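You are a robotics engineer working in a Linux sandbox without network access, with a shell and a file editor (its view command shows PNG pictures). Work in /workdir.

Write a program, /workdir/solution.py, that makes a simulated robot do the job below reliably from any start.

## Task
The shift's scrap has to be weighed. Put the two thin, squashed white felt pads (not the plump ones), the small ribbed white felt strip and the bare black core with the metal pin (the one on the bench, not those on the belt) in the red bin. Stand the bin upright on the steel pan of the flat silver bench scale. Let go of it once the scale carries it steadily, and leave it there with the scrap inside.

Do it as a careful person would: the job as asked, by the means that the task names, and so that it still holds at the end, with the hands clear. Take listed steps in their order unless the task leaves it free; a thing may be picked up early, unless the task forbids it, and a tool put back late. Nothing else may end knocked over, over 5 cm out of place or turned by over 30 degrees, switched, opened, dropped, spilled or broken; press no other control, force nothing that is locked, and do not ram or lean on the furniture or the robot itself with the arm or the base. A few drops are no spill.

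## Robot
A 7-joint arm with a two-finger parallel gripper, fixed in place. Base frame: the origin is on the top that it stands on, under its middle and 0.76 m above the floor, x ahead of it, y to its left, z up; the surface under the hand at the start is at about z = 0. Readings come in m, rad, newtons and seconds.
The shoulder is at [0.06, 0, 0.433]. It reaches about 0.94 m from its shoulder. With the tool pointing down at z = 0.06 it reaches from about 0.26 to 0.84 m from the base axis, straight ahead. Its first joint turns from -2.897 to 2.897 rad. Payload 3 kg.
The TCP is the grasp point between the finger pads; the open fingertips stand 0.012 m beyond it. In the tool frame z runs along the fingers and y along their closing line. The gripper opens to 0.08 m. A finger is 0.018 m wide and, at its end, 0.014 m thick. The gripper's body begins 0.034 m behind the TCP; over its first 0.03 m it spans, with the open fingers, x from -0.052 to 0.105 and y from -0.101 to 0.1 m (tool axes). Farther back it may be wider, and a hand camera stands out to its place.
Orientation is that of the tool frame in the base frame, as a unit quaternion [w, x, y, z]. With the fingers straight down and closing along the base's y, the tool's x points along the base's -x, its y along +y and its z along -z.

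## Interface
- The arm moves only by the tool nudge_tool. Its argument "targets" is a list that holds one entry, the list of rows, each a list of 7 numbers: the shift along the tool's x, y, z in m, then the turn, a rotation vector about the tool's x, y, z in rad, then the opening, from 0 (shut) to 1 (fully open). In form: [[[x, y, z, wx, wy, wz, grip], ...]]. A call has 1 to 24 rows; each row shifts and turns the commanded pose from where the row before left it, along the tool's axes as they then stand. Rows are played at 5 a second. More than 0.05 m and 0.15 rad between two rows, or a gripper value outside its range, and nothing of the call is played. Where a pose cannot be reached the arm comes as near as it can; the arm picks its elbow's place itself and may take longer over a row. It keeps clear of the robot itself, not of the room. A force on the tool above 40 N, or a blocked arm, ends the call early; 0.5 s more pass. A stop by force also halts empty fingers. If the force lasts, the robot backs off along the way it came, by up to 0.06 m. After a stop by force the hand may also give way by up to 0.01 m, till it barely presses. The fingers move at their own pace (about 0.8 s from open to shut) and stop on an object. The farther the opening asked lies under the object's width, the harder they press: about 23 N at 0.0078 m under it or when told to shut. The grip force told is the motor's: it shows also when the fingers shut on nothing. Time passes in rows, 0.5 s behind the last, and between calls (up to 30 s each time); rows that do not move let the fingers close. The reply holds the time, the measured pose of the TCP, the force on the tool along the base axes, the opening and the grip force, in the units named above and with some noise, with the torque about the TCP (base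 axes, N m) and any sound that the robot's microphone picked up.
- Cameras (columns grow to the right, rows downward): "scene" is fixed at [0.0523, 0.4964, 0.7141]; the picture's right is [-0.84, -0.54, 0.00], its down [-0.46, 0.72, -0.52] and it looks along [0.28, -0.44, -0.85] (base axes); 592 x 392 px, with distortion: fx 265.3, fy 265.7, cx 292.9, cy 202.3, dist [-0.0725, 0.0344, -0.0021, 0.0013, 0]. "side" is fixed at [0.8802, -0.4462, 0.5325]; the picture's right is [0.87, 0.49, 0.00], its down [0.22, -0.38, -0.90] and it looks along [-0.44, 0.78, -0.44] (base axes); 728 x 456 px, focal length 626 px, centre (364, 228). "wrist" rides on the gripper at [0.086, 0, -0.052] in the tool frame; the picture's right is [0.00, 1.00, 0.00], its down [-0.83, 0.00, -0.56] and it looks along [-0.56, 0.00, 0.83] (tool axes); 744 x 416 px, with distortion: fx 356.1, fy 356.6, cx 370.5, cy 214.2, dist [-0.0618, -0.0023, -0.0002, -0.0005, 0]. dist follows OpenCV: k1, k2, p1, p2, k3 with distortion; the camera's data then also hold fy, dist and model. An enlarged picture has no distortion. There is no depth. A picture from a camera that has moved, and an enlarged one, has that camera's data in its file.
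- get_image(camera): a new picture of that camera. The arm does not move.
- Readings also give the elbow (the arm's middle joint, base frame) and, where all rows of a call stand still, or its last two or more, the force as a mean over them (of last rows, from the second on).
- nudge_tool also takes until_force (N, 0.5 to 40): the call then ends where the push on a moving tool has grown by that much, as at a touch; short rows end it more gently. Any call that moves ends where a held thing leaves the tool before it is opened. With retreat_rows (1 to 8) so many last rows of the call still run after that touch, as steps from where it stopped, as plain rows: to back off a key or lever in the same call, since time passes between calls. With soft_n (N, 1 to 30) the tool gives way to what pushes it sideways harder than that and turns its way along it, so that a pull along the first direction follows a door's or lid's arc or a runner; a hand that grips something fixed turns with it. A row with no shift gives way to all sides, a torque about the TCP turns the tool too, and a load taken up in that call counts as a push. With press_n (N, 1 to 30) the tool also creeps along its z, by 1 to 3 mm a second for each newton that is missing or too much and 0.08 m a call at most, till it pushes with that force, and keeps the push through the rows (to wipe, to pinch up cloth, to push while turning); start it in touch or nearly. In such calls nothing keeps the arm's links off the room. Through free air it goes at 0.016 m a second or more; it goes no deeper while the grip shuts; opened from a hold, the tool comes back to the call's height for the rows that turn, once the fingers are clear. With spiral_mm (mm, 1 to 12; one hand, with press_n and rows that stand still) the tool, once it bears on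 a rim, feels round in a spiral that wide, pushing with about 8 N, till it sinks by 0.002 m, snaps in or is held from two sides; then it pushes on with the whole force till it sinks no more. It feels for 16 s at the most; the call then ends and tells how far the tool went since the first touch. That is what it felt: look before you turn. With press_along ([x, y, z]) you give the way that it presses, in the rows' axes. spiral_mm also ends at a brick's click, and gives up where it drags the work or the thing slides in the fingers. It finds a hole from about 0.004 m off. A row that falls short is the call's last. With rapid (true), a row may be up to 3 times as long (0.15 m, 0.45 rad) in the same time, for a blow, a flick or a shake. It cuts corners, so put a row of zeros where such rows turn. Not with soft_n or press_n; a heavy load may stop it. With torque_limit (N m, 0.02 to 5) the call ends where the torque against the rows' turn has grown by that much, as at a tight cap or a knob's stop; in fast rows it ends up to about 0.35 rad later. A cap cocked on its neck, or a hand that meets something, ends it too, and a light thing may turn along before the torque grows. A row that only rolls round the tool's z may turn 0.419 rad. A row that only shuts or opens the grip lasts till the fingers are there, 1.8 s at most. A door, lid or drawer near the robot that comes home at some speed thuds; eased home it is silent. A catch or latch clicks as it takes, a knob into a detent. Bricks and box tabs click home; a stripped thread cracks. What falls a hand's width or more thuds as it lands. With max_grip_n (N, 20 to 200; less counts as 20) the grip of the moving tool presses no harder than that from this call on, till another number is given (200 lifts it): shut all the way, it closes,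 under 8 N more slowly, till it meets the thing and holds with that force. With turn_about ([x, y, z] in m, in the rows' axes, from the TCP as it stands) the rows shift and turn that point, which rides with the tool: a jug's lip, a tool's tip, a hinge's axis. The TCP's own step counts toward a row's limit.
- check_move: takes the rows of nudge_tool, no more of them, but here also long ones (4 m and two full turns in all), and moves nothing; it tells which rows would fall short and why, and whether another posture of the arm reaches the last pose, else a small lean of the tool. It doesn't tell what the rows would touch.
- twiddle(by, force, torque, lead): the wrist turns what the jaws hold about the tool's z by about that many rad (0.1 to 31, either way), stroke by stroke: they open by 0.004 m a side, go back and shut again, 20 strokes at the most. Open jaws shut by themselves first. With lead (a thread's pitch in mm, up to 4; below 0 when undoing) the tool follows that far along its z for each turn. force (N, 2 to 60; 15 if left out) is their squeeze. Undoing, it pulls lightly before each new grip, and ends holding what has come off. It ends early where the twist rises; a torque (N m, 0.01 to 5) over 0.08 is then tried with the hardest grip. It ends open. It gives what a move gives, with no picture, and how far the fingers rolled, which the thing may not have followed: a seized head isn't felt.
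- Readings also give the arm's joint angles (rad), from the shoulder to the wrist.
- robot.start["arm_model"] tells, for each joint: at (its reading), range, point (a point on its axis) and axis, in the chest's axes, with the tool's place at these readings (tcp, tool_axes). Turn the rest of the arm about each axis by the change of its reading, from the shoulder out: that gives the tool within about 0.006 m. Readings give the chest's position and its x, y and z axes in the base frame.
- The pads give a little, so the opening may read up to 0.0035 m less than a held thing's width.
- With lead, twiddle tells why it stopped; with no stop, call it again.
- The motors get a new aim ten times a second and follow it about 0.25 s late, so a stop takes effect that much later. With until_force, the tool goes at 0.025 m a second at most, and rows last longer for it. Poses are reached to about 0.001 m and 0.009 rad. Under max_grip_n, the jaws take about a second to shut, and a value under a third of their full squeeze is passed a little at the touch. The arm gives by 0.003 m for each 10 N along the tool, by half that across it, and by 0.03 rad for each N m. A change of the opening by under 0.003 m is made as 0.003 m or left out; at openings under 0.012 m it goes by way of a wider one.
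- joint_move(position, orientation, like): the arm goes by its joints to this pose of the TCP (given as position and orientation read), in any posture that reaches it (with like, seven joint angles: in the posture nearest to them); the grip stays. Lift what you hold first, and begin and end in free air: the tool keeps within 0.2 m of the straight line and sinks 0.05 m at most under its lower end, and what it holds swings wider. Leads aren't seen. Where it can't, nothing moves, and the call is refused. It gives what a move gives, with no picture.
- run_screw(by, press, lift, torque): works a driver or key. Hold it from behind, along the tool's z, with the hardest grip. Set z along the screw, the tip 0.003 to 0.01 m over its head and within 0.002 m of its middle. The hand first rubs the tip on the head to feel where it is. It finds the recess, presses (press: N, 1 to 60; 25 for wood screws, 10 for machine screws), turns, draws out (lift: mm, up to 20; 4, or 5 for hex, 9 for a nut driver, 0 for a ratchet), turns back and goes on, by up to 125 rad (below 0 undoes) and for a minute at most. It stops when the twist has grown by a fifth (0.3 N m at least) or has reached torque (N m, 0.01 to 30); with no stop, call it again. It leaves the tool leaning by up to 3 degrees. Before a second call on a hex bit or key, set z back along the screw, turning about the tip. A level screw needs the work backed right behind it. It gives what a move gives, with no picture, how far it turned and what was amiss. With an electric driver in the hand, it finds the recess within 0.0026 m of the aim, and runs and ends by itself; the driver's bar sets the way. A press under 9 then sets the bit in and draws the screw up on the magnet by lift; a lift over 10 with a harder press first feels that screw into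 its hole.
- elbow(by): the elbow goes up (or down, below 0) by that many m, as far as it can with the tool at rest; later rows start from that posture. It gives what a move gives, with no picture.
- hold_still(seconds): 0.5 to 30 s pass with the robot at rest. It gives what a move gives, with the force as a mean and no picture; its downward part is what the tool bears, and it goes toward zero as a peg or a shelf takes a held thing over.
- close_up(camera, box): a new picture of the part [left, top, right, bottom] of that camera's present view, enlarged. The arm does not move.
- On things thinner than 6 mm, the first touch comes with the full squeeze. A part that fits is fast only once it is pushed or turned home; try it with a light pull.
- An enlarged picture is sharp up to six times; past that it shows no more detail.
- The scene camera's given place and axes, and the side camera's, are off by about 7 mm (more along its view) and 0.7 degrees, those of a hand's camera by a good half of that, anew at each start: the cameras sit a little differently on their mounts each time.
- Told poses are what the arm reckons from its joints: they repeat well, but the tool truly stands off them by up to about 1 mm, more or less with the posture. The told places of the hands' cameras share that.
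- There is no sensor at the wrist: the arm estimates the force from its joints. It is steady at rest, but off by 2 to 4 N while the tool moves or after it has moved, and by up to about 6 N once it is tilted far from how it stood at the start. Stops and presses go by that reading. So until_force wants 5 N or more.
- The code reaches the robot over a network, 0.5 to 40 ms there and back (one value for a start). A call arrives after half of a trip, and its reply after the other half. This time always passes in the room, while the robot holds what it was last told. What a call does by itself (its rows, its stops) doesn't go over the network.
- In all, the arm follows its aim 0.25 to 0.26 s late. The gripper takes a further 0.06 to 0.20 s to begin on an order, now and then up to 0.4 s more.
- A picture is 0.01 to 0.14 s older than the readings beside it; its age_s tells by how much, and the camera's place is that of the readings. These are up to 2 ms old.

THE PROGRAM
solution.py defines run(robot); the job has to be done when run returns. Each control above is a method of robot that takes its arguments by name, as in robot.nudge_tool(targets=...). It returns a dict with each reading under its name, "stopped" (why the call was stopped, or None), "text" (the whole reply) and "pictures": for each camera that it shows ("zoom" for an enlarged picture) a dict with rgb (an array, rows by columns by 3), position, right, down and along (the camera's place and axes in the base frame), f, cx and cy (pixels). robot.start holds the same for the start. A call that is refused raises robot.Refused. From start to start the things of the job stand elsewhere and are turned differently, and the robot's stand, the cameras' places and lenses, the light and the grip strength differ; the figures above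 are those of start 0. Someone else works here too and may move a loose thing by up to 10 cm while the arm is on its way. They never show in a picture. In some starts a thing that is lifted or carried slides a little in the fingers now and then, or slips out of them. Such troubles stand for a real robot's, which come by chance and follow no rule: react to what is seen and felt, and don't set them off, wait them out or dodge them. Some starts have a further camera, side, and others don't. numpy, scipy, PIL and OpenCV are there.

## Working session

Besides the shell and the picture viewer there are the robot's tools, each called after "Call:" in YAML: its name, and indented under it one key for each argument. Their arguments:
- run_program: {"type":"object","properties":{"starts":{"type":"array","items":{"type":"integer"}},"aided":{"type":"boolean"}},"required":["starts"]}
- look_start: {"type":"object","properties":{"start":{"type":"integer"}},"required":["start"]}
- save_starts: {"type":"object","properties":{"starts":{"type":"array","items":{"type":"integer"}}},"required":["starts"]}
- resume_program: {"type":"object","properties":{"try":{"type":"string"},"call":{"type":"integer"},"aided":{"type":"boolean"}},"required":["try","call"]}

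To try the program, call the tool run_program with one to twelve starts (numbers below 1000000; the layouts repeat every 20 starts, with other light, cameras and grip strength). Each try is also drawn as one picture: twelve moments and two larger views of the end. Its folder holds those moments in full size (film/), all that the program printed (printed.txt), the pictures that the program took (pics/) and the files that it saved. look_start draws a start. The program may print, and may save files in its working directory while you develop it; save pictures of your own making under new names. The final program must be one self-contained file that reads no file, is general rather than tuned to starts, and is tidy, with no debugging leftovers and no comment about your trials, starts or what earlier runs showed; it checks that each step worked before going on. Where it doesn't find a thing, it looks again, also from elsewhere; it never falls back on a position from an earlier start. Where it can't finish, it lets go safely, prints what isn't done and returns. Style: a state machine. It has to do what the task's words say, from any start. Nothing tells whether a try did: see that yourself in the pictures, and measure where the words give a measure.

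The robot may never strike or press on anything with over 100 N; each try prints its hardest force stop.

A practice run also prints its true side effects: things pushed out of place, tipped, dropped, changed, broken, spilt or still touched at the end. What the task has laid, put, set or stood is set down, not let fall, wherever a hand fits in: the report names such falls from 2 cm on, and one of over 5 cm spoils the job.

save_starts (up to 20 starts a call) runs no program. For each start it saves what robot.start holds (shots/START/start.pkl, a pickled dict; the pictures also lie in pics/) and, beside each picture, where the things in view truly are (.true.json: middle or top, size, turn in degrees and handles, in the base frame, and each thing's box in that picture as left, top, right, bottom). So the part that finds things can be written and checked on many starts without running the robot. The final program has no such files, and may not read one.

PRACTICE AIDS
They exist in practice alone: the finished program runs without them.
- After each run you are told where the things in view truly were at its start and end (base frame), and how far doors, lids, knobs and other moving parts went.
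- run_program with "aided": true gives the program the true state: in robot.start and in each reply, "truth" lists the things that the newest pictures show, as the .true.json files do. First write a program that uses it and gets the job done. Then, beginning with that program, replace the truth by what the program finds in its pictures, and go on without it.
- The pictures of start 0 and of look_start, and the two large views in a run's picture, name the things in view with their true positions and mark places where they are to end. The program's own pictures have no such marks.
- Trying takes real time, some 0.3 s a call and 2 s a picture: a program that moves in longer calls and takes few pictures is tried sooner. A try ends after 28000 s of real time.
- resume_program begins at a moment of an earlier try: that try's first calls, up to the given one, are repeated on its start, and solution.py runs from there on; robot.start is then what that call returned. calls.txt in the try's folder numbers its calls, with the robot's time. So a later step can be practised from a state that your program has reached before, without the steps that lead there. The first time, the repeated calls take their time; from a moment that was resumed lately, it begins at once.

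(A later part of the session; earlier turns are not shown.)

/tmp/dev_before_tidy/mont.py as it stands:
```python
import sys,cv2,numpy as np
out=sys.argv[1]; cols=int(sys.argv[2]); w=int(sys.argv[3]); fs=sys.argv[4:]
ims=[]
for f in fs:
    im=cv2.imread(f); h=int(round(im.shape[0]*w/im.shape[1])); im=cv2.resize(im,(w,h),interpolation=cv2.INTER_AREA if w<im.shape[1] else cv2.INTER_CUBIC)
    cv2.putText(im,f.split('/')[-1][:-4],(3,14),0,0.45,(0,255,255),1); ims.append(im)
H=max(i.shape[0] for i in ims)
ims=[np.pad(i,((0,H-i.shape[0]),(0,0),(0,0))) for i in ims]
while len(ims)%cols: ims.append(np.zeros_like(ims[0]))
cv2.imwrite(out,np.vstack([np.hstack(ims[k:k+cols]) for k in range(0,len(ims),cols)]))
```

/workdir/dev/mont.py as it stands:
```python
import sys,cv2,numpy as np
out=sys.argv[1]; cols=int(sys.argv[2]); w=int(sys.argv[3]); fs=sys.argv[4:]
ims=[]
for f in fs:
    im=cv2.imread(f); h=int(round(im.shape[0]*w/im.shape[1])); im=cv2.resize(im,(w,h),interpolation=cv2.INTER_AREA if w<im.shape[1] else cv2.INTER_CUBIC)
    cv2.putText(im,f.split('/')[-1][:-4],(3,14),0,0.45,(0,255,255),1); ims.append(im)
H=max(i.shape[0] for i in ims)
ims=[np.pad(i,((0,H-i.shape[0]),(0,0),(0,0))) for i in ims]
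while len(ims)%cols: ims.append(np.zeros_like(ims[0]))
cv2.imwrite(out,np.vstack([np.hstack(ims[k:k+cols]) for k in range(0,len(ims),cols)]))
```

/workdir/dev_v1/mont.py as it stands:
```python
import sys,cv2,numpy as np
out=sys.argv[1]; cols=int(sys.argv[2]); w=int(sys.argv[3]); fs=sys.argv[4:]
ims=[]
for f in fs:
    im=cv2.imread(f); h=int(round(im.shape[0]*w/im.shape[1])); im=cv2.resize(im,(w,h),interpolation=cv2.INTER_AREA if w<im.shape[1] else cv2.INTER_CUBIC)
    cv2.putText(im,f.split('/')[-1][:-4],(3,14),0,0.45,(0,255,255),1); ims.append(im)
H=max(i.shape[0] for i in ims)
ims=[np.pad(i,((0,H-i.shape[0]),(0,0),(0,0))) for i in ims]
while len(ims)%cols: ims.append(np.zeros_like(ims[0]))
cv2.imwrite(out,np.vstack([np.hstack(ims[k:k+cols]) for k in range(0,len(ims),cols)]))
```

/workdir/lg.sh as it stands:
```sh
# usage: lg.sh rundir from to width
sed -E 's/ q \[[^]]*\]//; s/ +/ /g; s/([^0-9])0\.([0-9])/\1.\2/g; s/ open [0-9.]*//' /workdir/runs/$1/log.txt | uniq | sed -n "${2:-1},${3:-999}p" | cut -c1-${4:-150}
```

```bash
cd /workdir; sed -n 1,330p dev/p7_job.py
```

```text
# ---------------------------------------------------------------- the job

class State(Enum):
    SURVEY = auto()
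    CHOOSE = auto()
    INSPECT = auto()
    APPROACH = auto()
    RAKE = auto()
    PICK = auto()
    STOW = auto()
    SEARCH = auto()
    FIND_BIN = auto()
    COUNT = auto()
    FIND_SCALE = auto()
    GRIP_BIN = auto()
    CARRY_BIN = auto()
    CHECK_SCALE = auto()
    SET_BIN_DOWN = auto()
    VERIFY = auto()
    GIVE_UP = auto()
    END = auto()


WANTED = {"felt": 3, "core": 1}
PAD_IN_HAND = Scrap("felt", np.zeros(4), PAD_SIZE, 0.0).taken_at(np.array([0, 0, 0.015, 0, 0, 0]))
MOST_VISITS, MOST_REFUSALS, MOST_SHIFTS, MOST_WEIGHINGS = 40, 3, 4, 3
TOUCH = 8.0
# The bin is carried so high that it clears the scale however far it slides in the fingers.
CARRY_GAP = 0.042
# It comes over the pan from this side of the scale, away from the button.
OFF_BUTTON = np.array([-0.07, 0.0])
# Rounds of survey poses: (bearing from the bin in degrees, distance from the base, pitch in degrees).
SURVEY_ROUNDS = [
    [(b, 0.4, -8) for b in (-50, -17, 17, 50)] + [(b, 0.34, 22) for b in (50, 17, -17, -50)],
    [(b, 0.36, 10) for b in (-85, -33, 0, 33, 85)],
    [(b, 0.5, 15) for b in (60, 30, 0, -30, -60)],
    [(b, 0.36, 10) for b in (-200, -160, -120, 120, 160, 200)]]
SURVEY_HEIGHT, BEARING_RANGE = 0.44, (-2.1, 1.75)


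class Job:
    """The state machine: each state is the method of that name and returns the next state."""

    def __init__(self, robot):
        self.robot = robot
        self.arm, self.kin, self.scene = Arm(robot), Kinematics(robot.start), Scene()
        self.mount = None
        self.survey_views, self.survey_round = [], 0
        self.missing = dict(WANTED)
        self.refused, self.lying, self.awkward_grips = [], [], []
        self.piece = self.move = self.lost_at = None
        self.bin_grip = self.bin_goal = None
        self.to_scale = self.scale_doubted = self.scale_settled = self.weighed = False
        self.aims = self.shifts = self.weighings = 0

    def run(self):
        state, visits = State.SURVEY, dict.fromkeys(State, 0)
        while state is not State.END:
            visits[state] += 1
            if visits[state] > MOST_VISITS:
                state = State.GIVE_UP
            try:
                state = getattr(self, state.name.lower())()
            except self.robot.Refused as refusal:
                print(f"Not done: the robot refused a call ({refusal}).")
                state = State.END if state is State.GIVE_UP else State.GIVE_UP
        for kind, count in self.missing.items():
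            if count:
                print(f"Not done: {count} {kind} piece(s) not known to be in the bin.")

    # -- seeing and moving

    @property
    def load(self):
        """The points of the piece in the fingers, in the tool's axes; None with no piece there."""
        return None if self.piece is None else self.piece.held

    def planner(self, but=None):
        return Planner(self.kin, self.scene, self.arm.pose, but)

    def picture(self):
        """What the wrist camera shows now."""
        solids = finger_solids(self.arm.opening)
        if self.load is not None:
            solids.append(self.load)
        picture = self.robot.get_image(camera="wrist")["pictures"]["wrist"]
        return View(picture, self.mount if self.mount is not None else np.zeros(6),
                    [in_base(solid, self.arm.measured) for solid in solids])

    def high_pose(self, bearing, distance=0.4, pitch=0.0):
        bearing = np.clip(bearing, *BEARING_RANGE)
        return np.r_[self.kin.at(bearing, distance), SURVEY_HEIGHT, bearing, pitch, 0]

    def swing_high(self, pose):
        """Lifts the hand clear of the bench, then swings by the joints to a high pose, in an easy posture."""
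        if self.arm.pose[2] < 0.3:
            self.arm.follow(line(self.arm.pose, raised(self.arm.pose, 0.3)))
        return self.arm.pose[2] > 0.25 and self.arm.swing(pose, self.kin.inverse(pose)[0][0])

    def try_ways(self, planner, moves, load, gap):
        points = np.vstack([HAND, *finger_solids(self.arm.opening)] + ([] if load is None else [load]))
        for _, move in moves:
            for way in itertools.islice(planner.ways(self.arm.pose, move[0], points, gap, load), 2):
                if self.arm.can_follow(np.vstack([way, move[1:2]])):
                    return way
        return None

    def travel(self, planner, moves, load=None, gap=0.04):
        """Goes to the beginning of the first of these moves that the robot can make; tells whether it got there."""
        if load is None:
            self.arm.raise_elbow()
        may_swing = moves and self.bin_grip is None
        way = None if may_swing and self.arm.contorted else self.try_ways(planner, moves, load, gap)
        if way is None and may_swing:
            self.swing_high(self.high_pose(self.kin.polar(moves[0][1][0])[0]))
            way = self.try_ways(planner, moves, load, gap)
        return way is not None and self.arm.follow(way)

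    def looks_at(self, point, distance, count, slant=0.0, seen_from=()):
        """Pictures of a point, each from another side, taken as they are asked for."""
        seen_from = list(seen_from)
        for _ in range(count):
            planner = self.planner()
            self.travel(planner, planner.looks(point, distance, slant, seen_from), self.load)
            view = self.picture()
            seen_from.append(view.position)
            yield view

    def line_up(self, moves, slack=np.inf):
        """Goes to the beginning of the first of these moves that begins about here; returns that move, or None.

        It may cost no more than `slack` over the best one.
        """
        for cost, move in moves:
            off = move[0] - self.arm.pose
            near = np.linalg.norm(off[:3]) < 0.04 and np.abs(wrap(off[3:])).max() < 0.35
            if near and cost - moves[0][0] < slack and self.arm.can_follow(move[:2]):
                return move if self.arm.follow(line(self.arm.pose, move[0])) else None
        return None

    def feel_in(self, pose):
        """Goes straight to the pose, stopping at a touch; returns how far it stayed from it."""
        self.arm.follow(line(self.arm.pose, pose), until_force=TOUCH)
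        return np.linalg.norm(self.arm.measured[:3] - pose[:3])

    def holds_piece(self):
        return self.load is not None and (self.arm.squeeze > 0.8 or self.arm.pinch(self.arm.grip - 0.0035))

    def holds_bin(self):
        return 0.0015 < self.arm.opening < 0.012

    # -- finding things

    def bin_bearing(self):
        """In which direction the bin stands, by what is known so far."""
        if self.scene.bin is not None:
            return self.kin.polar(self.scene.bin)[0]
        for view in map(View, self.robot.start["pictures"].values()):
            patch = red_patch(view)
            if patch is not None:
                return self.kin.polar(view.ground(patch, 0.05).mean(axis=0))[0]
        return self.kin.polar(self.arm.pose)[0]

    def sweep(self):
        """Takes the pictures of the next round of the survey."""
        centre, views = self.bin_bearing(), []
        for offset, distance, pitch in SURVEY_ROUNDS[self.survey_round]:
            pose = self.high_pose(centre + np.radians(offset), distance, np.radians(pitch))
            if not (views and self.arm.follow(self.kin.arc(self.arm.pose, pose), pace=0.045)):
                self.swing_high(pose)
            views.append(self.picture())
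        self.survey_round += 1
        return views

    def survey(self):
        """Looks over the bench from high up, and from elsewhere each time that something is missing."""
        if self.survey_round == len(SURVEY_ROUNDS):
            return State.GIVE_UP
        views = self.sweep()
        if self.mount is None:
            views = self.survey_views = self.survey_views + views
        bin_place, scale_place = find_bin(views, self.scene.scale), find_scale(views)
        if self.mount is None:
            if bin_place is None or scale_place is None:
                return State.SURVEY
            self.mount = fit_mount(views, [(BIN, bin_place, bin_outlines(views)),
                                           (SCALE, scale_place, scale_outlines(views, scale_place))])
            bin_place = fit_solids(BIN, bin_outlines(views), [bin_place]).place
            scale_place = fit_solids(SCALE, scale_outlines(views, scale_place), [scale_place]).place
        if bin_place is not None:
            self.scene.put_bin(bin_place)
        if scale_place is not None:
            self.scene.put_scale(scale_place)
        for view in views:
            self.scene.note(view)
        return State.CHOOSE

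    def locate_bin(self, count=3):
        """Finds the bin anew near its last place; yields each picture that shows it."""
        for view in self.looks_at(np.r_[self.scene.bin[:2], 0.05], 0.4, count):
            place = find_bin([view], self.scene.scale)
            if place is not None:
                self.scene.put_bin(place)
                self.scene.note(view)
                yield view

    def find_bin(self):
        found = any(self.locate_bin())
        if self.load is not None:
            return State.STOW if found else State.GIVE_UP
        return State.CHOOSE if found else State.SURVEY

    def confirm_scale(self, view):
        """The scale's place by those of its edges that the bin leaves in view; or None."""
        return confirm(SCALE, scale_outlines([view], self.scene.scale), self.scene.scale, 0.035)

    def find_scale(self):
        for view in self.looks_at(np.r_[self.scene.scale[:2], SCALE_HEIGHT], 0.4, 4):
            place = find_scale([view])
            if place is None:
                place = self.confirm_scale(view)
            if place is not None:
                self.scale_settled = self.scale_doubted and np.linalg.norm(place[:2] - self.scene.scale[:2]) < 0.01
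                self.scene.put_scale(place)
                self.scene.note(view)
                self.to_scale = True
                return State.GRIP_BIN
        return State.SURVEY

    # -- gathering the scrap

    def candidates(self):
        """The pieces on the bench that are still wanted; those that gave trouble come last."""
        self.scene.sort_out()
        pieces = [piece for piece in self.scene.pieces if self.refusals(piece) < MOST_REFUSALS]
        wanted = []
        for kind, count in self.missing.items():
            wanted += [piece for piece in pieces if piece.kind == kind][:count]
        return sorted(wanted, key=self.refusals)

    def refusals(self, piece):
        return sum(np.linalg.norm(place[:2] - piece.place[:2]) < SAME_PIECE for place in self.refused)

    def choose(self):
        """Picks the next piece, unless the bin must first stand where the hand gets into it."""
        if not any(self.missing.values()):
            return State.COUNT
        pieces = self.candidates()
        if not pieces:
            return State.SURVEY if self.survey_round < len(SURVEY_ROUNDS) else self.weigh()
        self.piece = pieces[0]
        releases = self.planner().releases(PAD_IN_HAND)
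        if (not releases or releases[0][0] > 1.6) and self.may_shift_bin():
            return self.shift_bin()
        return State.INSPECT

    def weigh(self):
        return State.END if self.weighed else State.FIND_SCALE

    def may_shift_bin(self):
        return self.shifts < MOST_SHIFTS and bool(self.planner(but=self.scene.bin).free_spots())

    def shift_bin(self):
        self.shifts += 1
        self.to_scale = False
        return State.GRIP_BIN

    def sight_piece(self, view):
        """Measures the chosen piece in a new picture, also where it has been moved; None if it isn't shown."""
        here = self.piece.place[:2]
        others = [p.place[:2] for p in self.scene.pieces if np.linalg.norm(p.place[:2] - here) > SAME_PIECE]
        ground = self.scene.terrain.open_ground(self.scene.scale)
        seen = [s for s in self.scene.note(view)
                if s.kind == self.piece.kind and ground[self.scene.terrain.cells(s.xy)]
                and np.linalg.norm(s.xy - here) < 0.13 and all(np.linalg.norm(s.xy - xy) > SAME_PIECE for xy in others)]
        if not seen:
            return None
        nearest = min(seen, key=lambda s: np.linalg.norm(s.xy - here))
        expected = view.ground(view.pixels(self.piece.corners[:8].mean(axis=0)), SIGHTING_HEIGHT)[0]
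        unmoved = np.linalg.norm(nearest.xy - expected) < 0.01
        before = [s for s in self.piece.seen if unmoved and (s.whole or not nearest.whole)]
        return measure(nearest, *before[:2])

    def inspect(self):
        """Looks at the chosen piece from near by and from low down, where its thickness shows."""
        last_look = [in_base(CAMERA_PLACE[None], move[0])[0]
                     for _, move in self.planner(but=self.piece.place).approaches(self.piece)[:1]]
        self.aims, sighted = 0, False
        for view in self.looks_at(np.r_[self.piece.place[:2], 0.006], 0.22, 3, 1.0, last_look):
            piece = self.sight_piece(view)
            if piece is not None:
                self.piece, sighted = piece, True
                if piece.seen[0].whole:
                    break
            elif view.sample(shrunk(view.green, 3), np.r_[self.piece.place[:2], 0.006]):
                return self.lose_piece(self.piece.place)
        return State.APPROACH if sighted else self.refuse_piece()

    def refuse_piece(self):
        self.refused.append(self.piece.place)
        return State.CHOOSE

    def lose_piece(self, place):
        self.scene.forget(place)
        self.lost_at, self.piece = place, None
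        return State.SEARCH

    def approach(self):
        """Goes over the piece, for a last look at whether it lies where it was thought to."""
        planner = self.planner(but=self.piece.place)
        moves = planner.approaches(self.piece)
        beside_bin = (np.abs(local(self.piece.place, self.scene.bin)) < BIN_SIZE[:2] / 2 + HAND_ROOM).all()
        if beside_bin and (not moves or moves[0][0] > AWKWARD):
            # The other pieces go first, which leaves more room for the bin.
            if sum(self.missing.values()) > 1 and not self.refusals(self.piece):
                return self.refuse_piece()
            if self.may_shift_bin():
                return self.shift_bin()
        if not self.travel(planner, moves):
            return self.refuse_piece()
        view = self.picture()
        piece = self.sight_piece(view)
        if piece is None and view.sample(view.green, np.r_[self.piece.place[:2], 0.006]):
            return self.lose_piece(self.piece.place)
        if piece is not None:
            moved, self.piece = np.linalg.norm(piece.place[:2] - self.piece.place[:2]), piece
            if moved > 0.012:
                return State.INSPECT
        if self.piece.misfit > 1.7 or self.piece.plump:
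```

```bash
cd /workdir; sed -n 330,610p dev/p7_job.py; cat dev/p8_debug.py dev/moved_test.py dev/shots.py dev/p9_fault.py
```

```text
        if self.piece.misfit > 1.7 or self.piece.plump:
            return self.refuse_piece()
        self.aims += 1
        moves = self.planner(but=self.piece.place).approaches(self.piece)
        self.move = self.line_up(moves, 0.3 if self.aims < 2 else np.inf)
        if self.move is None:
            return State.APPROACH if self.aims < 4 else self.refuse_piece()
        return State.PICK if len(self.move) == 2 else State.RAKE

    def rake(self):
        """Sweeps a piece that lies too far off for a grasp a little nearer."""
        _, beside, end = self.move
        if self.feel_in(beside) < 0.004:
            self.arm.follow(line(self.arm.pose, end), pace=0.004, until_force=TOUCH)
            self.arm.follow(line(self.arm.pose, self.arm.pose + 0.15 * (beside - end)))
        self.arm.follow(line(self.arm.pose, backed_off(self.arm.pose, STAND_OFF)))
        self.scene.forget(self.piece.place)
        self.piece = replace(self.piece, seen=())
        return State.INSPECT

    def pick(self):
        """Takes the piece by its sides."""
        stand_off, grasp = self.move
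        opening = float(self.piece.opening_at(grasp))
        across = abs(np.cos(grasp[3] - self.piece.place[2])) < 0.7
        self.arm.set_grip(opening)
        if self.feel_in(grasp) < 0.004:
            if self.arm.close_on(self.piece.size[0 if across else 1]):
                self.piece = self.piece.taken_at(grasp)
                self.scene.forget(self.piece.place)
                return State.STOW
            self.arm.set_grip(opening)
        self.arm.follow(line(self.arm.pose, stand_off))
        self.arm.set_grip(FULL_OPENING)
        return self.lose_piece(self.piece.place)

    def piece_slipped(self):
        place = self.arm.measured
        self.arm.follow(line(self.arm.pose, raised(self.arm.pose, max(self.arm.pose[2], 0.15))))
        self.arm.set_grip(FULL_OPENING)
        return self.lose_piece(place)

    def stow(self):
        """Carries the piece to the bin and lets it go close over the bin's floor."""
        planner = self.planner()
        arrived = self.travel(planner, planner.releases(self.piece, self.lying), self.load, gap=0.03)
        if not self.holds_piece():
            return self.piece_slipped()
        place = confirm(BIN, bin_outlines([self.picture()]), self.scene.bin, 0.03) if arrived else None
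        if place is None:
            return State.FIND_BIN
        self.scene.put_bin(place)
        move = self.line_up(self.planner().releases(self.piece, self.lying))
        if move is None:
            return State.STOW
        short = self.feel_in(move[1])
        if not self.holds_piece():
            return self.piece_slipped()
        view = self.picture()
        round_fingers = np.column_stack([move[1, :2] + 0.025 * heading(np.arange(12) * np.pi / 6), np.full(12, 0.01)])
        inside = short < 0.015 and view.sample(view.green, round_fingers).mean() < 0.15
        if inside:
            self.arm.set_grip(RELEASE_OPENING)
            self.missing[self.piece.kind] -= 1
            self.piece, self.weighed = None, False
        self.lying.append(move[1, :2])
        self.arm.follow(line(self.arm.pose, move[0]))
        if not inside:
            return State.FIND_BIN
        self.arm.set_grip(FULL_OPENING)
        return State.CHOOSE

    def search(self):
        """Looks round the place where a piece was lost from sight or from the fingers."""
        for view in self.looks_at(np.r_[self.lost_at[:2], 0.006], 0.36, 3):
            self.scene.note(view)
            if len(self.candidates()) >= sum(self.missing.values()):
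                return State.CHOOSE
        return State.COUNT

    def count(self):
        """Settles what is missing, by a vote of what the bin shows, what the bench shows and what was put in."""
        inside = None
        for view in self.locate_bin():
            shown = contents(view, self.scene.bin)
            inside = {kind: max(shown[kind], inside[kind] if inside else 0) for kind in WANTED}
            if all(inside[kind] >= WANTED[kind] for kind in WANTED):
                break
        if inside is None:
            return State.SURVEY
        self.scene.sort_out()
        outside = [p.kind for p in self.scene.pieces if not p.plump and self.refusals(p) < MOST_REFUSALS]
        for kind, wanted in WANTED.items():
            self.missing[kind] = sorted([max(0, wanted - inside[kind]), outside.count(kind), self.missing[kind]])[1]
        return State.CHOOSE if any(self.missing.values()) else self.weigh()

    # -- moving the bin

    def bin_goals(self):
        """Places (x, y, yaw, height, cost) for the bin: crosswise on the pan, clear of the button; or on the bench."""
        if not self.to_scale:
            return self.planner(but=self.scene.bin).free_spots()
        x, y, height = placed(PAN_MIDDLE, self.scene.scale)
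        return [np.r_[x, y, self.scene.scale[2] + turn, height, 0] for turn in (-np.pi / 2, np.pi / 2)]

    def grip_bin(self):
        """Takes the bin by a wall, in a way that also lets the arm stand it at its goal."""
        goals = self.bin_goals()
        if not goals:
            return State.CHOOSE
        if not self.travel(self.planner(), self.planner(but=self.scene.bin).bin_moves(goals, self.awkward_grips)):
            return State.FIND_BIN
        place = confirm(BIN, bin_outlines([self.picture()]), self.scene.bin, 0.03)
        if place is None:
            return State.FIND_BIN
        self.scene.put_bin(place)
        move = self.line_up(self.planner(but=place).bin_moves(goals, self.awkward_grips))
        if move is None:
            return State.GRIP_BIN
        self.arm.set_grip(WALL_OPENING)
        short = self.feel_in(move[1])
        if short < 0.02:
            if short > 0.003:
                self.arm.follow(line(self.arm.pose, backed_off(self.arm.pose, 0.004)))
            self.arm.set_grip(0.0)
            if self.holds_bin():
                self.bin_grip, self.weighed = self.arm.pose, False
                self.bin_goal = shifted(move[2], [0, 0, self.bin_grip[2] - move[1, 2]])
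                return State.CARRY_BIN
            self.arm.set_grip(WALL_OPENING)
        self.arm.follow(line(self.arm.pose, move[0]))
        self.arm.set_grip(FULL_OPENING)
        return State.FIND_BIN

    def carried_bin(self, pose):
        """The bin's place with the hand that holds it at this pose."""
        place, change = self.scene.bin, pose - self.bin_grip
        xy = pose[:2] + turn_matrix(change[3]) @ (place[:2] - self.bin_grip[:2])
        return np.r_[xy, place[2] + change[3], place[3] + change[2]]

    def let_go_of_bin(self):
        self.arm.set_grip(WALL_OPENING)
        place = self.carried_bin(self.arm.measured)
        self.arm.follow(line(self.arm.pose, backed_off(self.arm.pose, STAND_OFF)))
        self.arm.set_grip(FULL_OPENING)
        self.scene.bin, self.bin_grip, self.lying = place, None, []

    def carry_to(self, hover):
        underside = in_tool(placed(BIN_UNDERSIDE, self.scene.bin), self.bin_grip)
        moves = [(0, np.array([hover, self.bin_goal]))]
        return self.travel(self.planner(but=self.scene.bin), moves, underside, CARRY_GAP - 0.002)

    def off_button(self):
        return turn_matrix(self.scene.scale[2]) @ OFF_BUTTON

    def carry_bin(self):
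        """Carries the bin over its goal; at the scale it stays a little aside, so that the scale's edge shows."""
        inward = self.carried_bin(self.bin_goal)[:2] - self.bin_goal[:2]
        aside = 0.6 * inward + self.off_button() if self.to_scale else np.zeros(2)
        hover = shifted(self.bin_goal, np.r_[aside, CARRY_GAP])
        arrived = self.carry_to(hover) or (self.holds_bin() and self.carry_to(hover))
        if not self.holds_bin():
            return self.bin_slipped()
        if not arrived:
            self.awkward_grips.append(self.bin_grip)
            return self.turn_back()
        return State.CHECK_SCALE if self.to_scale else State.SET_BIN_DOWN

    def bin_slipped(self):
        self.let_go_of_bin()
        return State.FIND_BIN

    def turn_back(self):
        """Takes the bin back to where it stood; or, with no way there either, stands it down and starts afresh."""
        if self.bin_goal is not self.bin_grip:
            self.to_scale, self.bin_goal = False, self.bin_grip
            return State.CARRY_BIN
        self.put_bin_down_here()
        self.swing_high(self.high_pose(self.bin_bearing()))
        return State.FIND_BIN

    def put_bin_down_here(self):
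        if self.holds_bin():
            self.lower_bin(self.bin_grip[2] - self.scene.bin[3])
        self.let_go_of_bin()

    def check_scale(self):
        """Makes sure that the scale is still under the bin, and brings the bin over the middle of the pan."""
        old, place = self.scene.scale, self.confirm_scale(self.picture())
        if place is None and not self.scale_settled:
            self.scale_doubted = True
            return self.turn_back()
        if place is not None:
            self.scene.scale = place
            self.bin_goal = shifted(self.bin_goal, placed(PAN_MIDDLE, place) - placed(PAN_MIDDLE, old))
        over_pan = raised(self.bin_goal, self.arm.pose[2])
        arrived = self.arm.follow([shifted(over_pan, np.r_[self.off_button(), 0]), over_pan], pace=0.02)
        if not self.holds_bin():
            return self.bin_slipped()
        return State.SET_BIN_DOWN if arrived else State.CARRY_BIN

    def lower_bin(self, height):
        """Lowers the bin till it stands, which should be with the tool at that height; tells whether it does."""
        lowest = raised(self.arm.pose, height - 0.012)
        stopped = not self.arm.follow(line(self.arm.pose, lowest), pace=0.004, until_force=6.0)
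        while stopped and self.holds_bin() and self.arm.pose[2] > height + 0.003:
            # It may have slid down in the fingers, or the touch was false: a firmer one tells.
            touch = self.arm.pose
            stopped = not self.arm.follow(line(touch, lowest), pace=0.002, until_force=9.0)
            if touch[2] - self.arm.pose[2] < 0.004:
                self.arm.follow(line(self.arm.pose, touch))
                break
        return stopped and self.hand_over()

    def hand_over(self):
        """Eases the hand down till it gives by as much as the bin's weight makes it: then the ground bears the bin."""
        for _ in range(10):
            self.arm.follow([shifted(self.arm.pose, [0, 0, -0.0004])])
            if self.arm.measured[2] - self.arm.pose[2] > 0.00085:
                return True
        return False

    def wait_till_steady(self):
        forces = [np.inf]
        for _ in range(6):
            self.arm.wait(1.0)
            forces.append(self.arm.readings["ft_force"][2])
            if abs(forces[-1] - forces[-2]) < 0.5:
                return

    def set_bin_down(self):
        """Stands the bin down, and lets go once the load on the hand stays the same."""
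        stands = self.lower_bin(self.bin_goal[2])
        if not self.holds_bin():
            return self.bin_slipped()
        if self.to_scale and not stands:
            return self.turn_back()
        self.wait_till_steady()
        self.let_go_of_bin()
        return State.VERIFY if self.to_scale else State.FIND_BIN

    def verify(self):
        """Checks from above that the bin stands crosswise in the middle of the pan."""
        self.weighings += 1
        for view in self.locate_bin():
            scale = self.confirm_scale(view)
            if scale is not None:
                self.scene.scale = scale
                off_middle = np.linalg.norm(local(self.scene.bin, scale) - PAN_MIDDLE[:2])
                if off_middle < 0.02 and abs(np.cos(self.scene.bin[2] - scale[2])) < 0.25:
                    self.weighed = True
                    return State.COUNT
                return State.GRIP_BIN if self.weighings < MOST_WEIGHINGS else State.GIVE_UP
        return self.shift_bin() if self.weighings < MOST_WEIGHINGS else State.GIVE_UP

    def give_up(self):
        """Sets down what the hand holds, draws the hand back and tells what isn't done."""
        if self.bin_grip is not None:
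            self.put_bin_down_here()
        elif self.holds_piece():
            planner = self.planner(but=self.piece.place)
            moves = planner.grasps(self.piece)
            move = self.line_up(moves) if self.travel(planner, moves, self.load) else None
            if move is not None:
                self.feel_in(move[1])
            self.arm.set_grip(RELEASE_OPENING)
        self.arm.follow(line(self.arm.pose, raised(self.arm.pose, max(self.arm.pose[2], 0.2))))
        print("Not done: the bin is not known to stand on the scale's pan.")
        return State.END


def run(robot):
    Job(robot).run()


# ---- development only
import pickle as _pickle
_J = [None]
def _short(x):
    if isinstance(x, State): return x.name
    if isinstance(x, Scrap): return f"{x.kind} {_short(x.place[:3])} size {np.round(x.size*1000,1)} mis {x.misfit:.2f} n{len(x.seen)}{'' if not x.seen or x.seen[0].whole else ' part'}"
    if isinstance(x, np.ndarray): return np.array2string(x, precision=3, suppress_small=True, max_line_width=300).replace("\n", "")
    if isinstance(x, (list, tuple)): return "(" + " ".join(map(_short, x)) + ")"
    if isinstance(x, float): return f"{x:.4f}"
    return str(x)
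def _log(*items):
    with open("log.txt", "a") as f: f.write(f"{_J[0].arm.readings['time']:6.1f} " + " ".join(map(_short, items)) + "\n")
def _wrap(owner, name, before=None, after=None):
    inner = getattr(owner, name) if isinstance(owner, type) else owner[name]
    def outer(*a, **k):
        if before: before(*a, **k)
        r = inner(*a, **k)
        if after: after(r, *a, **k)
        return r
    if isinstance(owner, type): setattr(owner, name, outer)
    else: owner[name] = outer
for _s in State:
    if _s is not State.END:
        _wrap(Job, _s.name.lower(), before=lambda job, _s=_s: _log(_s, "at", job.arm.pose, "q", job.arm.joints, f"open {job.arm.opening:.4f}"))
class _Spy:
    def __init__(self, robot): self._r, self._n, self._last = robot, 0, {}
    def __getattr__(self, name): return getattr(self._r, name)
    def check_move(self, **k):
        r = self._r.check_move(**k)
        if "would fall short" in r: _log("  check_move:", str(r)[:600].replace("\n", " | "), "q", _J[0].arm.joints)
        return r
    def get_image(self, **k):
        r = self._r.get_image(**k); job = _J[0]; self._n += 1
        with open("shots.pkl", "ab") as f:
            _pickle.dump(dict(n=self._n, time=job.arm.readings["time"], truth=r.get("truth"), pose=job.arm.measured, opening=job.arm.opening, load=job.load, mount=job.mount, bin=job.scene.bin, scale=job.scene.scale, holding_bin=job.bin_grip is not None), f)
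        return r
def _init(job, robot): _J[0] = job
_wrap(Job, "__init__", before=_init)
_wrap(Job, "sight_piece", after=lambda r, *a: _log("  sight", r))
_wrap(Job, "candidates", after=lambda r, job: _log("  cand", [f"{p.kind[0]}{p.place[:2].round(2)}" for p in job.scene.pieces], job.missing))
_wrap(Job, "line_up", after=lambda r, job, moves, *a: _log("  line_up", None if r is None else ([c for c, m in moves if m is r][0], r[1:]), len(moves)))
_wrap(Job, "feel_in", after=lambda r, job, pose: r > 0.003 and _log("  short", r))
_wrap(Job, "travel", after=lambda r, job, planner, moves, *a, **k: r or _log("  travel failed", len(moves), moves[:1]))
_wrap(Job, "swing_high", after=lambda r, job, pose: _log("  swing", r))
_wrap(Job, "lower_bin", after=lambda r, job, h: _log("  lowered", r, job.arm.measured[2] - h, job.arm.readings["ft_force"]))
_wrap(Job, "wait_till_steady", after=lambda r, job: (_log("  steady", job.arm.readings["ft_force"], job.arm.measured[2] - job.arm.pose[2]), job.to_scale and _display(job)))
def _display(job):
    for c, p in job.robot.start["pictures"].items():
        if c == "wrist": continue
        v = View(p); spot = placed(np.array([0.0, -0.088, 0.018]), job.scene.scale)
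        x, y = v.pixels(spot); r = max(12, 0.07 * p["f"] / np.linalg.norm(spot - v.position))
        try:
            z = job.robot.close_up(camera=c, box=[int(x - r), int(y - r * .7), int(x + r), int(y + r * .7)])["pictures"]["zoom"]["rgb"]
            cv2.imwrite(f"display_{c}.png", cv2.resize(z[:, :, ::-1], (300, 210)))
        except job.robot.Refused: pass
_wrap(Job, "verify", after=lambda r, job: _log("  final", r, local(job.scene.bin, job.scene.scale) - PAN_MIDDLE[:2], wrap(job.scene.bin[2] - job.scene.scale[2], np.pi)))
_t0 = [0]
_wrap(Arm, "pinch", before=lambda arm, w: _t0.__setitem__(0, arm.readings["time"]), after=lambda r, arm, w: _log("  pinch", "ok" if r else "no", float(w), arm.opening, arm.squeeze, f'{arm.readings["time"] - _t0[0]:.1f}s'))
_wrap(Arm, "can_follow", after=lambda r, *a: r or _log("  cannot follow"))
_el = lambda arm: abs(heading(np.arctan2(arm.pose[1], arm.pose[0]) + np.pi / 2) @ arm.readings["elbow"][:2])
_wrap(Arm, "raise_elbow", before=lambda arm: _el(arm) > 0.17 and _log("  elbow", _el(arm)), after=lambda r, arm: _el(arm) > 0.17 and _log("  elbow still", _el(arm)))
_wrap(Arm, "settle", after=lambda r, arm, reply, aim: r or _log("  stop", str(reply["stopped"])[:70], arm.measured[:3] - aim[:3]))
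_wrap(globals(), "confirm", after=lambda r, solids, outlines, place, slack: _log("  confirm", "bin" if solids is BIN else "scale", None if r is None else (r - place)[:3]))
_wrap(globals(), "contents", after=lambda r, *a: _log("  contents", r))
_wrap(globals(), "find_bin", after=lambda r, *a: _log("  find_bin", r))
_wrap(globals(), "find_scale", after=lambda r, *a: _log("  find_scale", r))
def run(robot):
    Job(_Spy(robot)).run()
import sys; sys.path.insert(0,'/workdir/dev')
from shots import *
import json
def scene_of(run):
    S=shots(run); sc,V=survey_scene(S); sc.sort_out()
    n=int(run.split('start')[1])%20
    return sc,Kinematics(start_of(n)),S
def draw(sc,marks,name):
    h=sc.terrain.heights(sc.things()); img=cv2.applyColorMap((np.clip(h/0.2,0,1)*255).astype(np.uint8),cv2.COLORMAP_BONE)
    img[(h==0)&sc.terrain.sure_bench(sc.scale)]=(30,70,30)
    img=cv2.resize(img,None,fx=6,fy=6,interpolation=cv2.INTER_NEAREST)
    for xy,c in marks:
        i,j=(np.asarray(xy)[:2]+1.1)/0.008*6+3; cv2.circle(img,(int(j),int(i)),4,c,-1)
    m=np.array([p.place[:2] for p in sc.pieces]).mean(0); i,j=((m+1.1)/0.008*6).astype(int)
    img=np.pad(img,((300,300),(300,300),(0,0)))[i:i+600,j:j+600]; cv2.imwrite(name,img)
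if __name__=='__main__':
  rng=np.random.default_rng(0)
  for k,run in enumerate(sys.argv[1:]):
    sc,kin,S=scene_of(run); now=np.r_[kin.at(kin.polar(sc.bin)[0],0.4),0.4,0,0,0]; marks=[]; tally={}
    pieces=list(sc.pieces[:4])
    for p in pieces:
        sc.pieces=[q for q in pieces if q is not p]
        h=sc.terrain.heights(sc.things()); room=cv2.distanceTransform((h==0).astype(np.uint8),cv2.DIST_L2,5)*0.008
        for t in range(25):
            q=replace(p,place=p.place+np.r_[rng.uniform(.05,.1)*heading(rng.uniform(0,6.28)),rng.uniform(-.7,.7),0])
            if room[sc.terrain.cells(q.place)]<0.032: continue
            P=Planner(kin,sc,now,but=q.place); a=P.approaches(q)
            r='none' if not a else 'grasp' if len(a[0][1])==2 else 'sweep'
            if not a and kin.polar(q.place)[1]>0.8: r='far'
            tally[p.kind,r]=tally.get((p.kind,r),0)+1
            marks.append((q.place,{'none':(0,0,255),'grasp':(0,255,0),'sweep':(0,255,255),'far':(255,0,255)}[r]))
    sc.pieces=pieces; draw(sc,marks,f'/tmp/mv{k}.png'); print(run,tally)
import sys; sys.path.insert(0,'/workdir/dev')
from data import *
for p in ('p0_head','p1_kin','p2b_hand','p3_view','p4_things','p5_terrain','p6_plan'): exec(open(f'/workdir/dev/{p}.py').read())
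np.set_printoptions(suppress=True,linewidth=200,precision=3)
def shots(d):
    d='/workdir/runs/'+d if '/' not in d else d
    out=[]; f=open(d+'/shots.pkl','rb')
    while True:
        try: out.append(pickle.load(f))
        except EOFError: break
    files=sorted(glob.glob(d+'/pics/*_wrist.png'))[-len(out):]
    mount=next((s['mount'] for s in out if s['mount'] is not None),np.zeros(6))
    for s,fn in zip(out,files): s['file']=fn; s['mount']=mount; s['k']=fn.split('/')[-1][:-10]
    return out
def view(s):
    solids=finger_solids(s['opening'])+([] if s['load'] is None else [s['load']])
    return View(load_pic(s['file']),s['mount'],[in_base(x,s['pose']) for x in solids])
def survey_scene(S,n=8):
    V=[view(s) for s in S[:n]]; sc=Scene(); sc.put_bin(S[n]['bin']); sc.put_scale(S[n]['scale'])
    for v in V: sc.note(v)
    return sc,V

# ---- fault injection, development only
def _drop_at(job, xy, z, yaw=None):
    arm = job.arm
    arm.follow(line(arm.pose, raised(arm.pose, 0.16)))
    goal = arm.pose.copy(); goal[:2] = xy; goal[4:] = 0
    goal[3] = job.kin.polar(goal)[0] - np.clip(job.kin.twist(arm.pose), -2, 2)
    arm.follow(job.kin.arc(arm.pose, goal)); arm.follow(line(arm.pose, raised(arm.pose, z)), until_force=8)
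    g = arm.grip; arm.set_grip(0.05); arm.set_grip(g); _log("FAULT dropped at", arm.pose)
    return job.piece_slipped()
def _once(name, action, nth=1):
    inner = getattr(Job, name); n = [0]
    def outer(job, *a, **k):
        n[0] += 1
        return action(job, lambda: inner(job, *a, **k)) if n[0] == nth else inner(job, *a, **k)
    setattr(Job, name, outer)
def _by_wall(job, inner):
    b = job.scene.bin; d = local(job.scene.scale + 0.5 * (job.piece.place - job.scene.scale), b)
    k = int(np.argmax(np.abs(d) / BIN_SIZE[:2])); p = np.zeros(3); p[k] = np.sign(d[k]) * (BIN_SIZE[k] / 2 + 0.022)
    return _drop_at(job, placed(p, b)[:2], 0.1)
def _on_scale(job, inner): return _drop_at(job, placed(PAN_MIDDLE + [0.03, 0.02, 0], job.scene.scale)[:2], 0.08)
def _bin_drop(share):
    def act(job, inner):
        arm = job.arm
        goal = shifted(arm.pose, np.r_[job.off_button() * share, 0])
        arm.follow(line(arm.pose, goal)); arm.set_grip(0.02); arm.set_grip(0.0); _log("FAULT bin dropped", arm.pose)
        return job.bin_slipped()
    return act
def _scale_off(job, inner):
    s = inner(); job.scene.scale = job.scene.scale + [0.05, -0.04, 0.15, 0]; _log("FAULT scale"); return s
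def _quit(job, inner): _log("FAULT quit"); return State.GIVE_UP
def _goal_off(job, inner):
    job.arm.follow(line(job.arm.pose, shifted(job.arm.pose, np.r_[job.off_button() * 0.45, 0]))); _log("FAULT goal"); return inner()
_BINS = np.array([[0.322, 0.265, -2.67], [0.368, 0.101, 2.635], [0.162, 0.418, 2.513], [0.314, 0.358, -1.588], [0.342, 0.296, 1.466], [0.25, 0.259, -2.618], [-0.01, -0.845, 2.583], [0.101, -0.754, -0.995], [0.342, 0.44, -2.723], [0.276, 0.395, 2.269], [0.252, 0.442, 0.855], [0.3, 0.405, 2.67], [0.512, -0.056, 3.124], [0.267, 0.322, -1.693], [0.263, 0.39, 2.426], [0.271, 0.291, -2.182], [0.324, 0.434, -1.065], [0.351, 0.301, -1.292], [0.202, -0.261, 2.339], [0.204, -0.233, -0.052]])
def _install(job, inner):
    off = _BINS - job.scene.bin[:3]; off[:, 2] = 0.1 * wrap(off[:, 2], np.pi)
    n = int(np.argmin(np.linalg.norm(off, axis=1))); _log("FAULT layout", n)
    for name, action, nth in FAULTS.get(n, ()): _once(name, action, nth)
    return inner()
_once("choose", _install)
```

```bash
cd /workdir; ls runs | tail -25; ls runs/*start162*; sh lg.sh $(ls runs | grep start162) | tail -60
```

```text
026_start137
026_start139
027_start137
027_start139
028_start137
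029_start137
030_start137
031_start137
032_start137
033_start137
034_start139
034_start159
035_start137
036_start118
036_start139
037_start160
037_start161
037_start162
037_start163
037_start166
037_start167
037_start173
037_start174
037_start178
037_start179
calls.txt
display_scene.png
display_side.png
film
film.png
log.txt
pics
printed.txt
shots.pkl
solution.py
 155.7 sight core [.501 .488 .405] size [26. 42. 19.] mis .53 n1
 155.7 APPROACH at [ .516 .41 .122 1.745 -.262 0. ]
 155.7 travel failed 0 ()
 155.7 CHOOSE at [ .516 .41 .122 1.745 -.262 0. ]
 155.7 cand (c[.5 .49]) {'felt': 0, 'core': 1}
 155.7 INSPECT at [ .516 .41 .122 1.745 -.262 0. ]
 158.2 sight core [.501 .487 .398] size [26. 42. 19.] mis .52 n3
 158.2 APPROACH at [ .513 .419 .122 1.745 -.262 0. ]
 158.2 travel failed 0 ()
 158.2 CHOOSE at [ .513 .419 .122 1.745 -.262 0. ]
 158.2 cand (c[.5 .49]) {'felt': 0, 'core': 1}
 158.2 INSPECT at [ .513 .419 .122 1.745 -.262 0. ]
 160.1 sight core [.501 .487 .394] size [26. 42. 19.] mis .53 n3
 160.1 APPROACH at [ .513 .418 .122 1.745 -.262 0. ]
 160.1 travel failed 0 ()
 160.1 CHOOSE at [ .513 .418 .122 1.745 -.262 0. ]
 160.1 cand (c[.5 .49]) {'felt': 0, 'core': 1}
 160.1 SURVEY at [ .513 .418 .122 1.745 -.262 0. ]
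 165.1 swing True
 172.1 find_bin [.161 .417 2.52 0. ]
 172.1 find_scale [.459 .176 3.929 0. ]
 172.1 CHOOSE at [-.004 .354 .44 1.75 .175 0. ]
 172.1 cand (c[.5 .49]) {'felt': 0, 'core': 1}
 172.1 SURVEY at [-.004 .354 .44 1.75 .175 0. ]
 176.1 swing True
 183.2 find_bin [.161 .417 2.518 0. ]
 183.2 find_scale [.459 .176 3.927 0. ]
 183.2 CHOOSE at [.54 .141 .44 .285 .262 0. ]
 183.2 cand (c[.5 .49]) {'felt': 0, 'core': 1}
 183.2 SURVEY at [.54 .141 .44 .285 .262 0. ]
 190.5 swing True
 202.7 find_bin [.161 .417 2.522 0. ]
 202.7 find_scale None
 202.7 CHOOSE at [-.004 .354 .44 1.75 .175 0. ]
 202.7 cand (c[.5 .49]) {'felt': 0, 'core': 1}
 202.7 FIND_SCALE at [-.004 .354 .44 1.75 .175 0. ]
 209.2 find_scale [.46 .176 3.928 0. ]
 209.2 GRIP_BIN at [.477 .183 .329 .349 .524 0. ]
 212.7 confirm bin [.001 .002 .004]
 214.0 line_up (.1152 [[.221 .377 .059 7.238 0. 0. ] [.524 .112 .077 7.07 0. 0. ]]) 8
 220.0 CARRY_BIN at [.221 .377 .059 .955 0. 0. ]
 223.8 CHECK_SCALE at [.542 .193 .119 .787 0. 0. ]
 223.8 confirm scale [-.001 .001 -.003]
 225.9 SET_BIN_DOWN at [.523 .113 .119 .787 0. 0. ]
 229.2 stop stopped in row 14: the force on the tool changed by as much as was ask [0. 0. .012]
 231.3 lowered True .0001 (-.3000 -1.7000 5.8000)
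 240.3 steady (-.4000 -1.2000 .5000) .0013
 244.1 VERIFY at [ .523 .113 .156 .786 -.001 -.002]
 246.8 find_bin [.469 .164 2.359 .018]
 246.8 confirm scale [-0. -.004 -.004]
 246.8 final COUNT [-.001 -.004] -1.5619
 246.8 COUNT at [.481 .182 .361 1.047 .524 0. ]
 248.0 find_bin [.469 .165 2.357 .018]
 248.0 contents {'felt': 3, 'core': 0}
 252.6 find_bin [.47 .164 2.356 .018]
 252.6 contents {'felt': 2, 'core': 0}
 255.8 find_bin [.471 .165 2.361 .018]
 255.8 contents {'felt': 3, 'core': 0}
 255.8 CHOOSE at [.575 .253 .329 3.84 0. 0. ]
 255.8 cand (c[.5 .49] f[-.08 -.37]) {'felt': 0, 'core': 1}
```

```bash
cd /workdir; time python dev/moved_test.py $(ls runs | grep -E '^037' | head -6); python dev/mont.py /tmp/m.png 3 500 /tmp/mv[0-5].png
```

```text
037_start160 {('felt', 'sweep'): 9, ('felt', 'grasp'): 52, ('felt', 'far'): 11, ('core', 'grasp'): 25}
037_start161 {('felt', 'grasp'): 69, ('core', 'grasp'): 24, ('core', 'none'): 1, ('felt', 'sweep'): 2}
037_start162 {('felt', 'grasp'): 72, ('core', 'grasp'): 25}
037_start163 {('felt', 'grasp'): 69, ('felt', 'sweep'): 5, ('core', 'grasp'): 21, ('core', 'none'): 2}
037_start166 {('felt', 'grasp'): 73, ('core', 'grasp'): 24}
037_start167 {('felt', 'grasp'): 73, ('core', 'grasp'): 23}
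real	1m51.511s
user	1m52.892s
sys	0m0.973s
```

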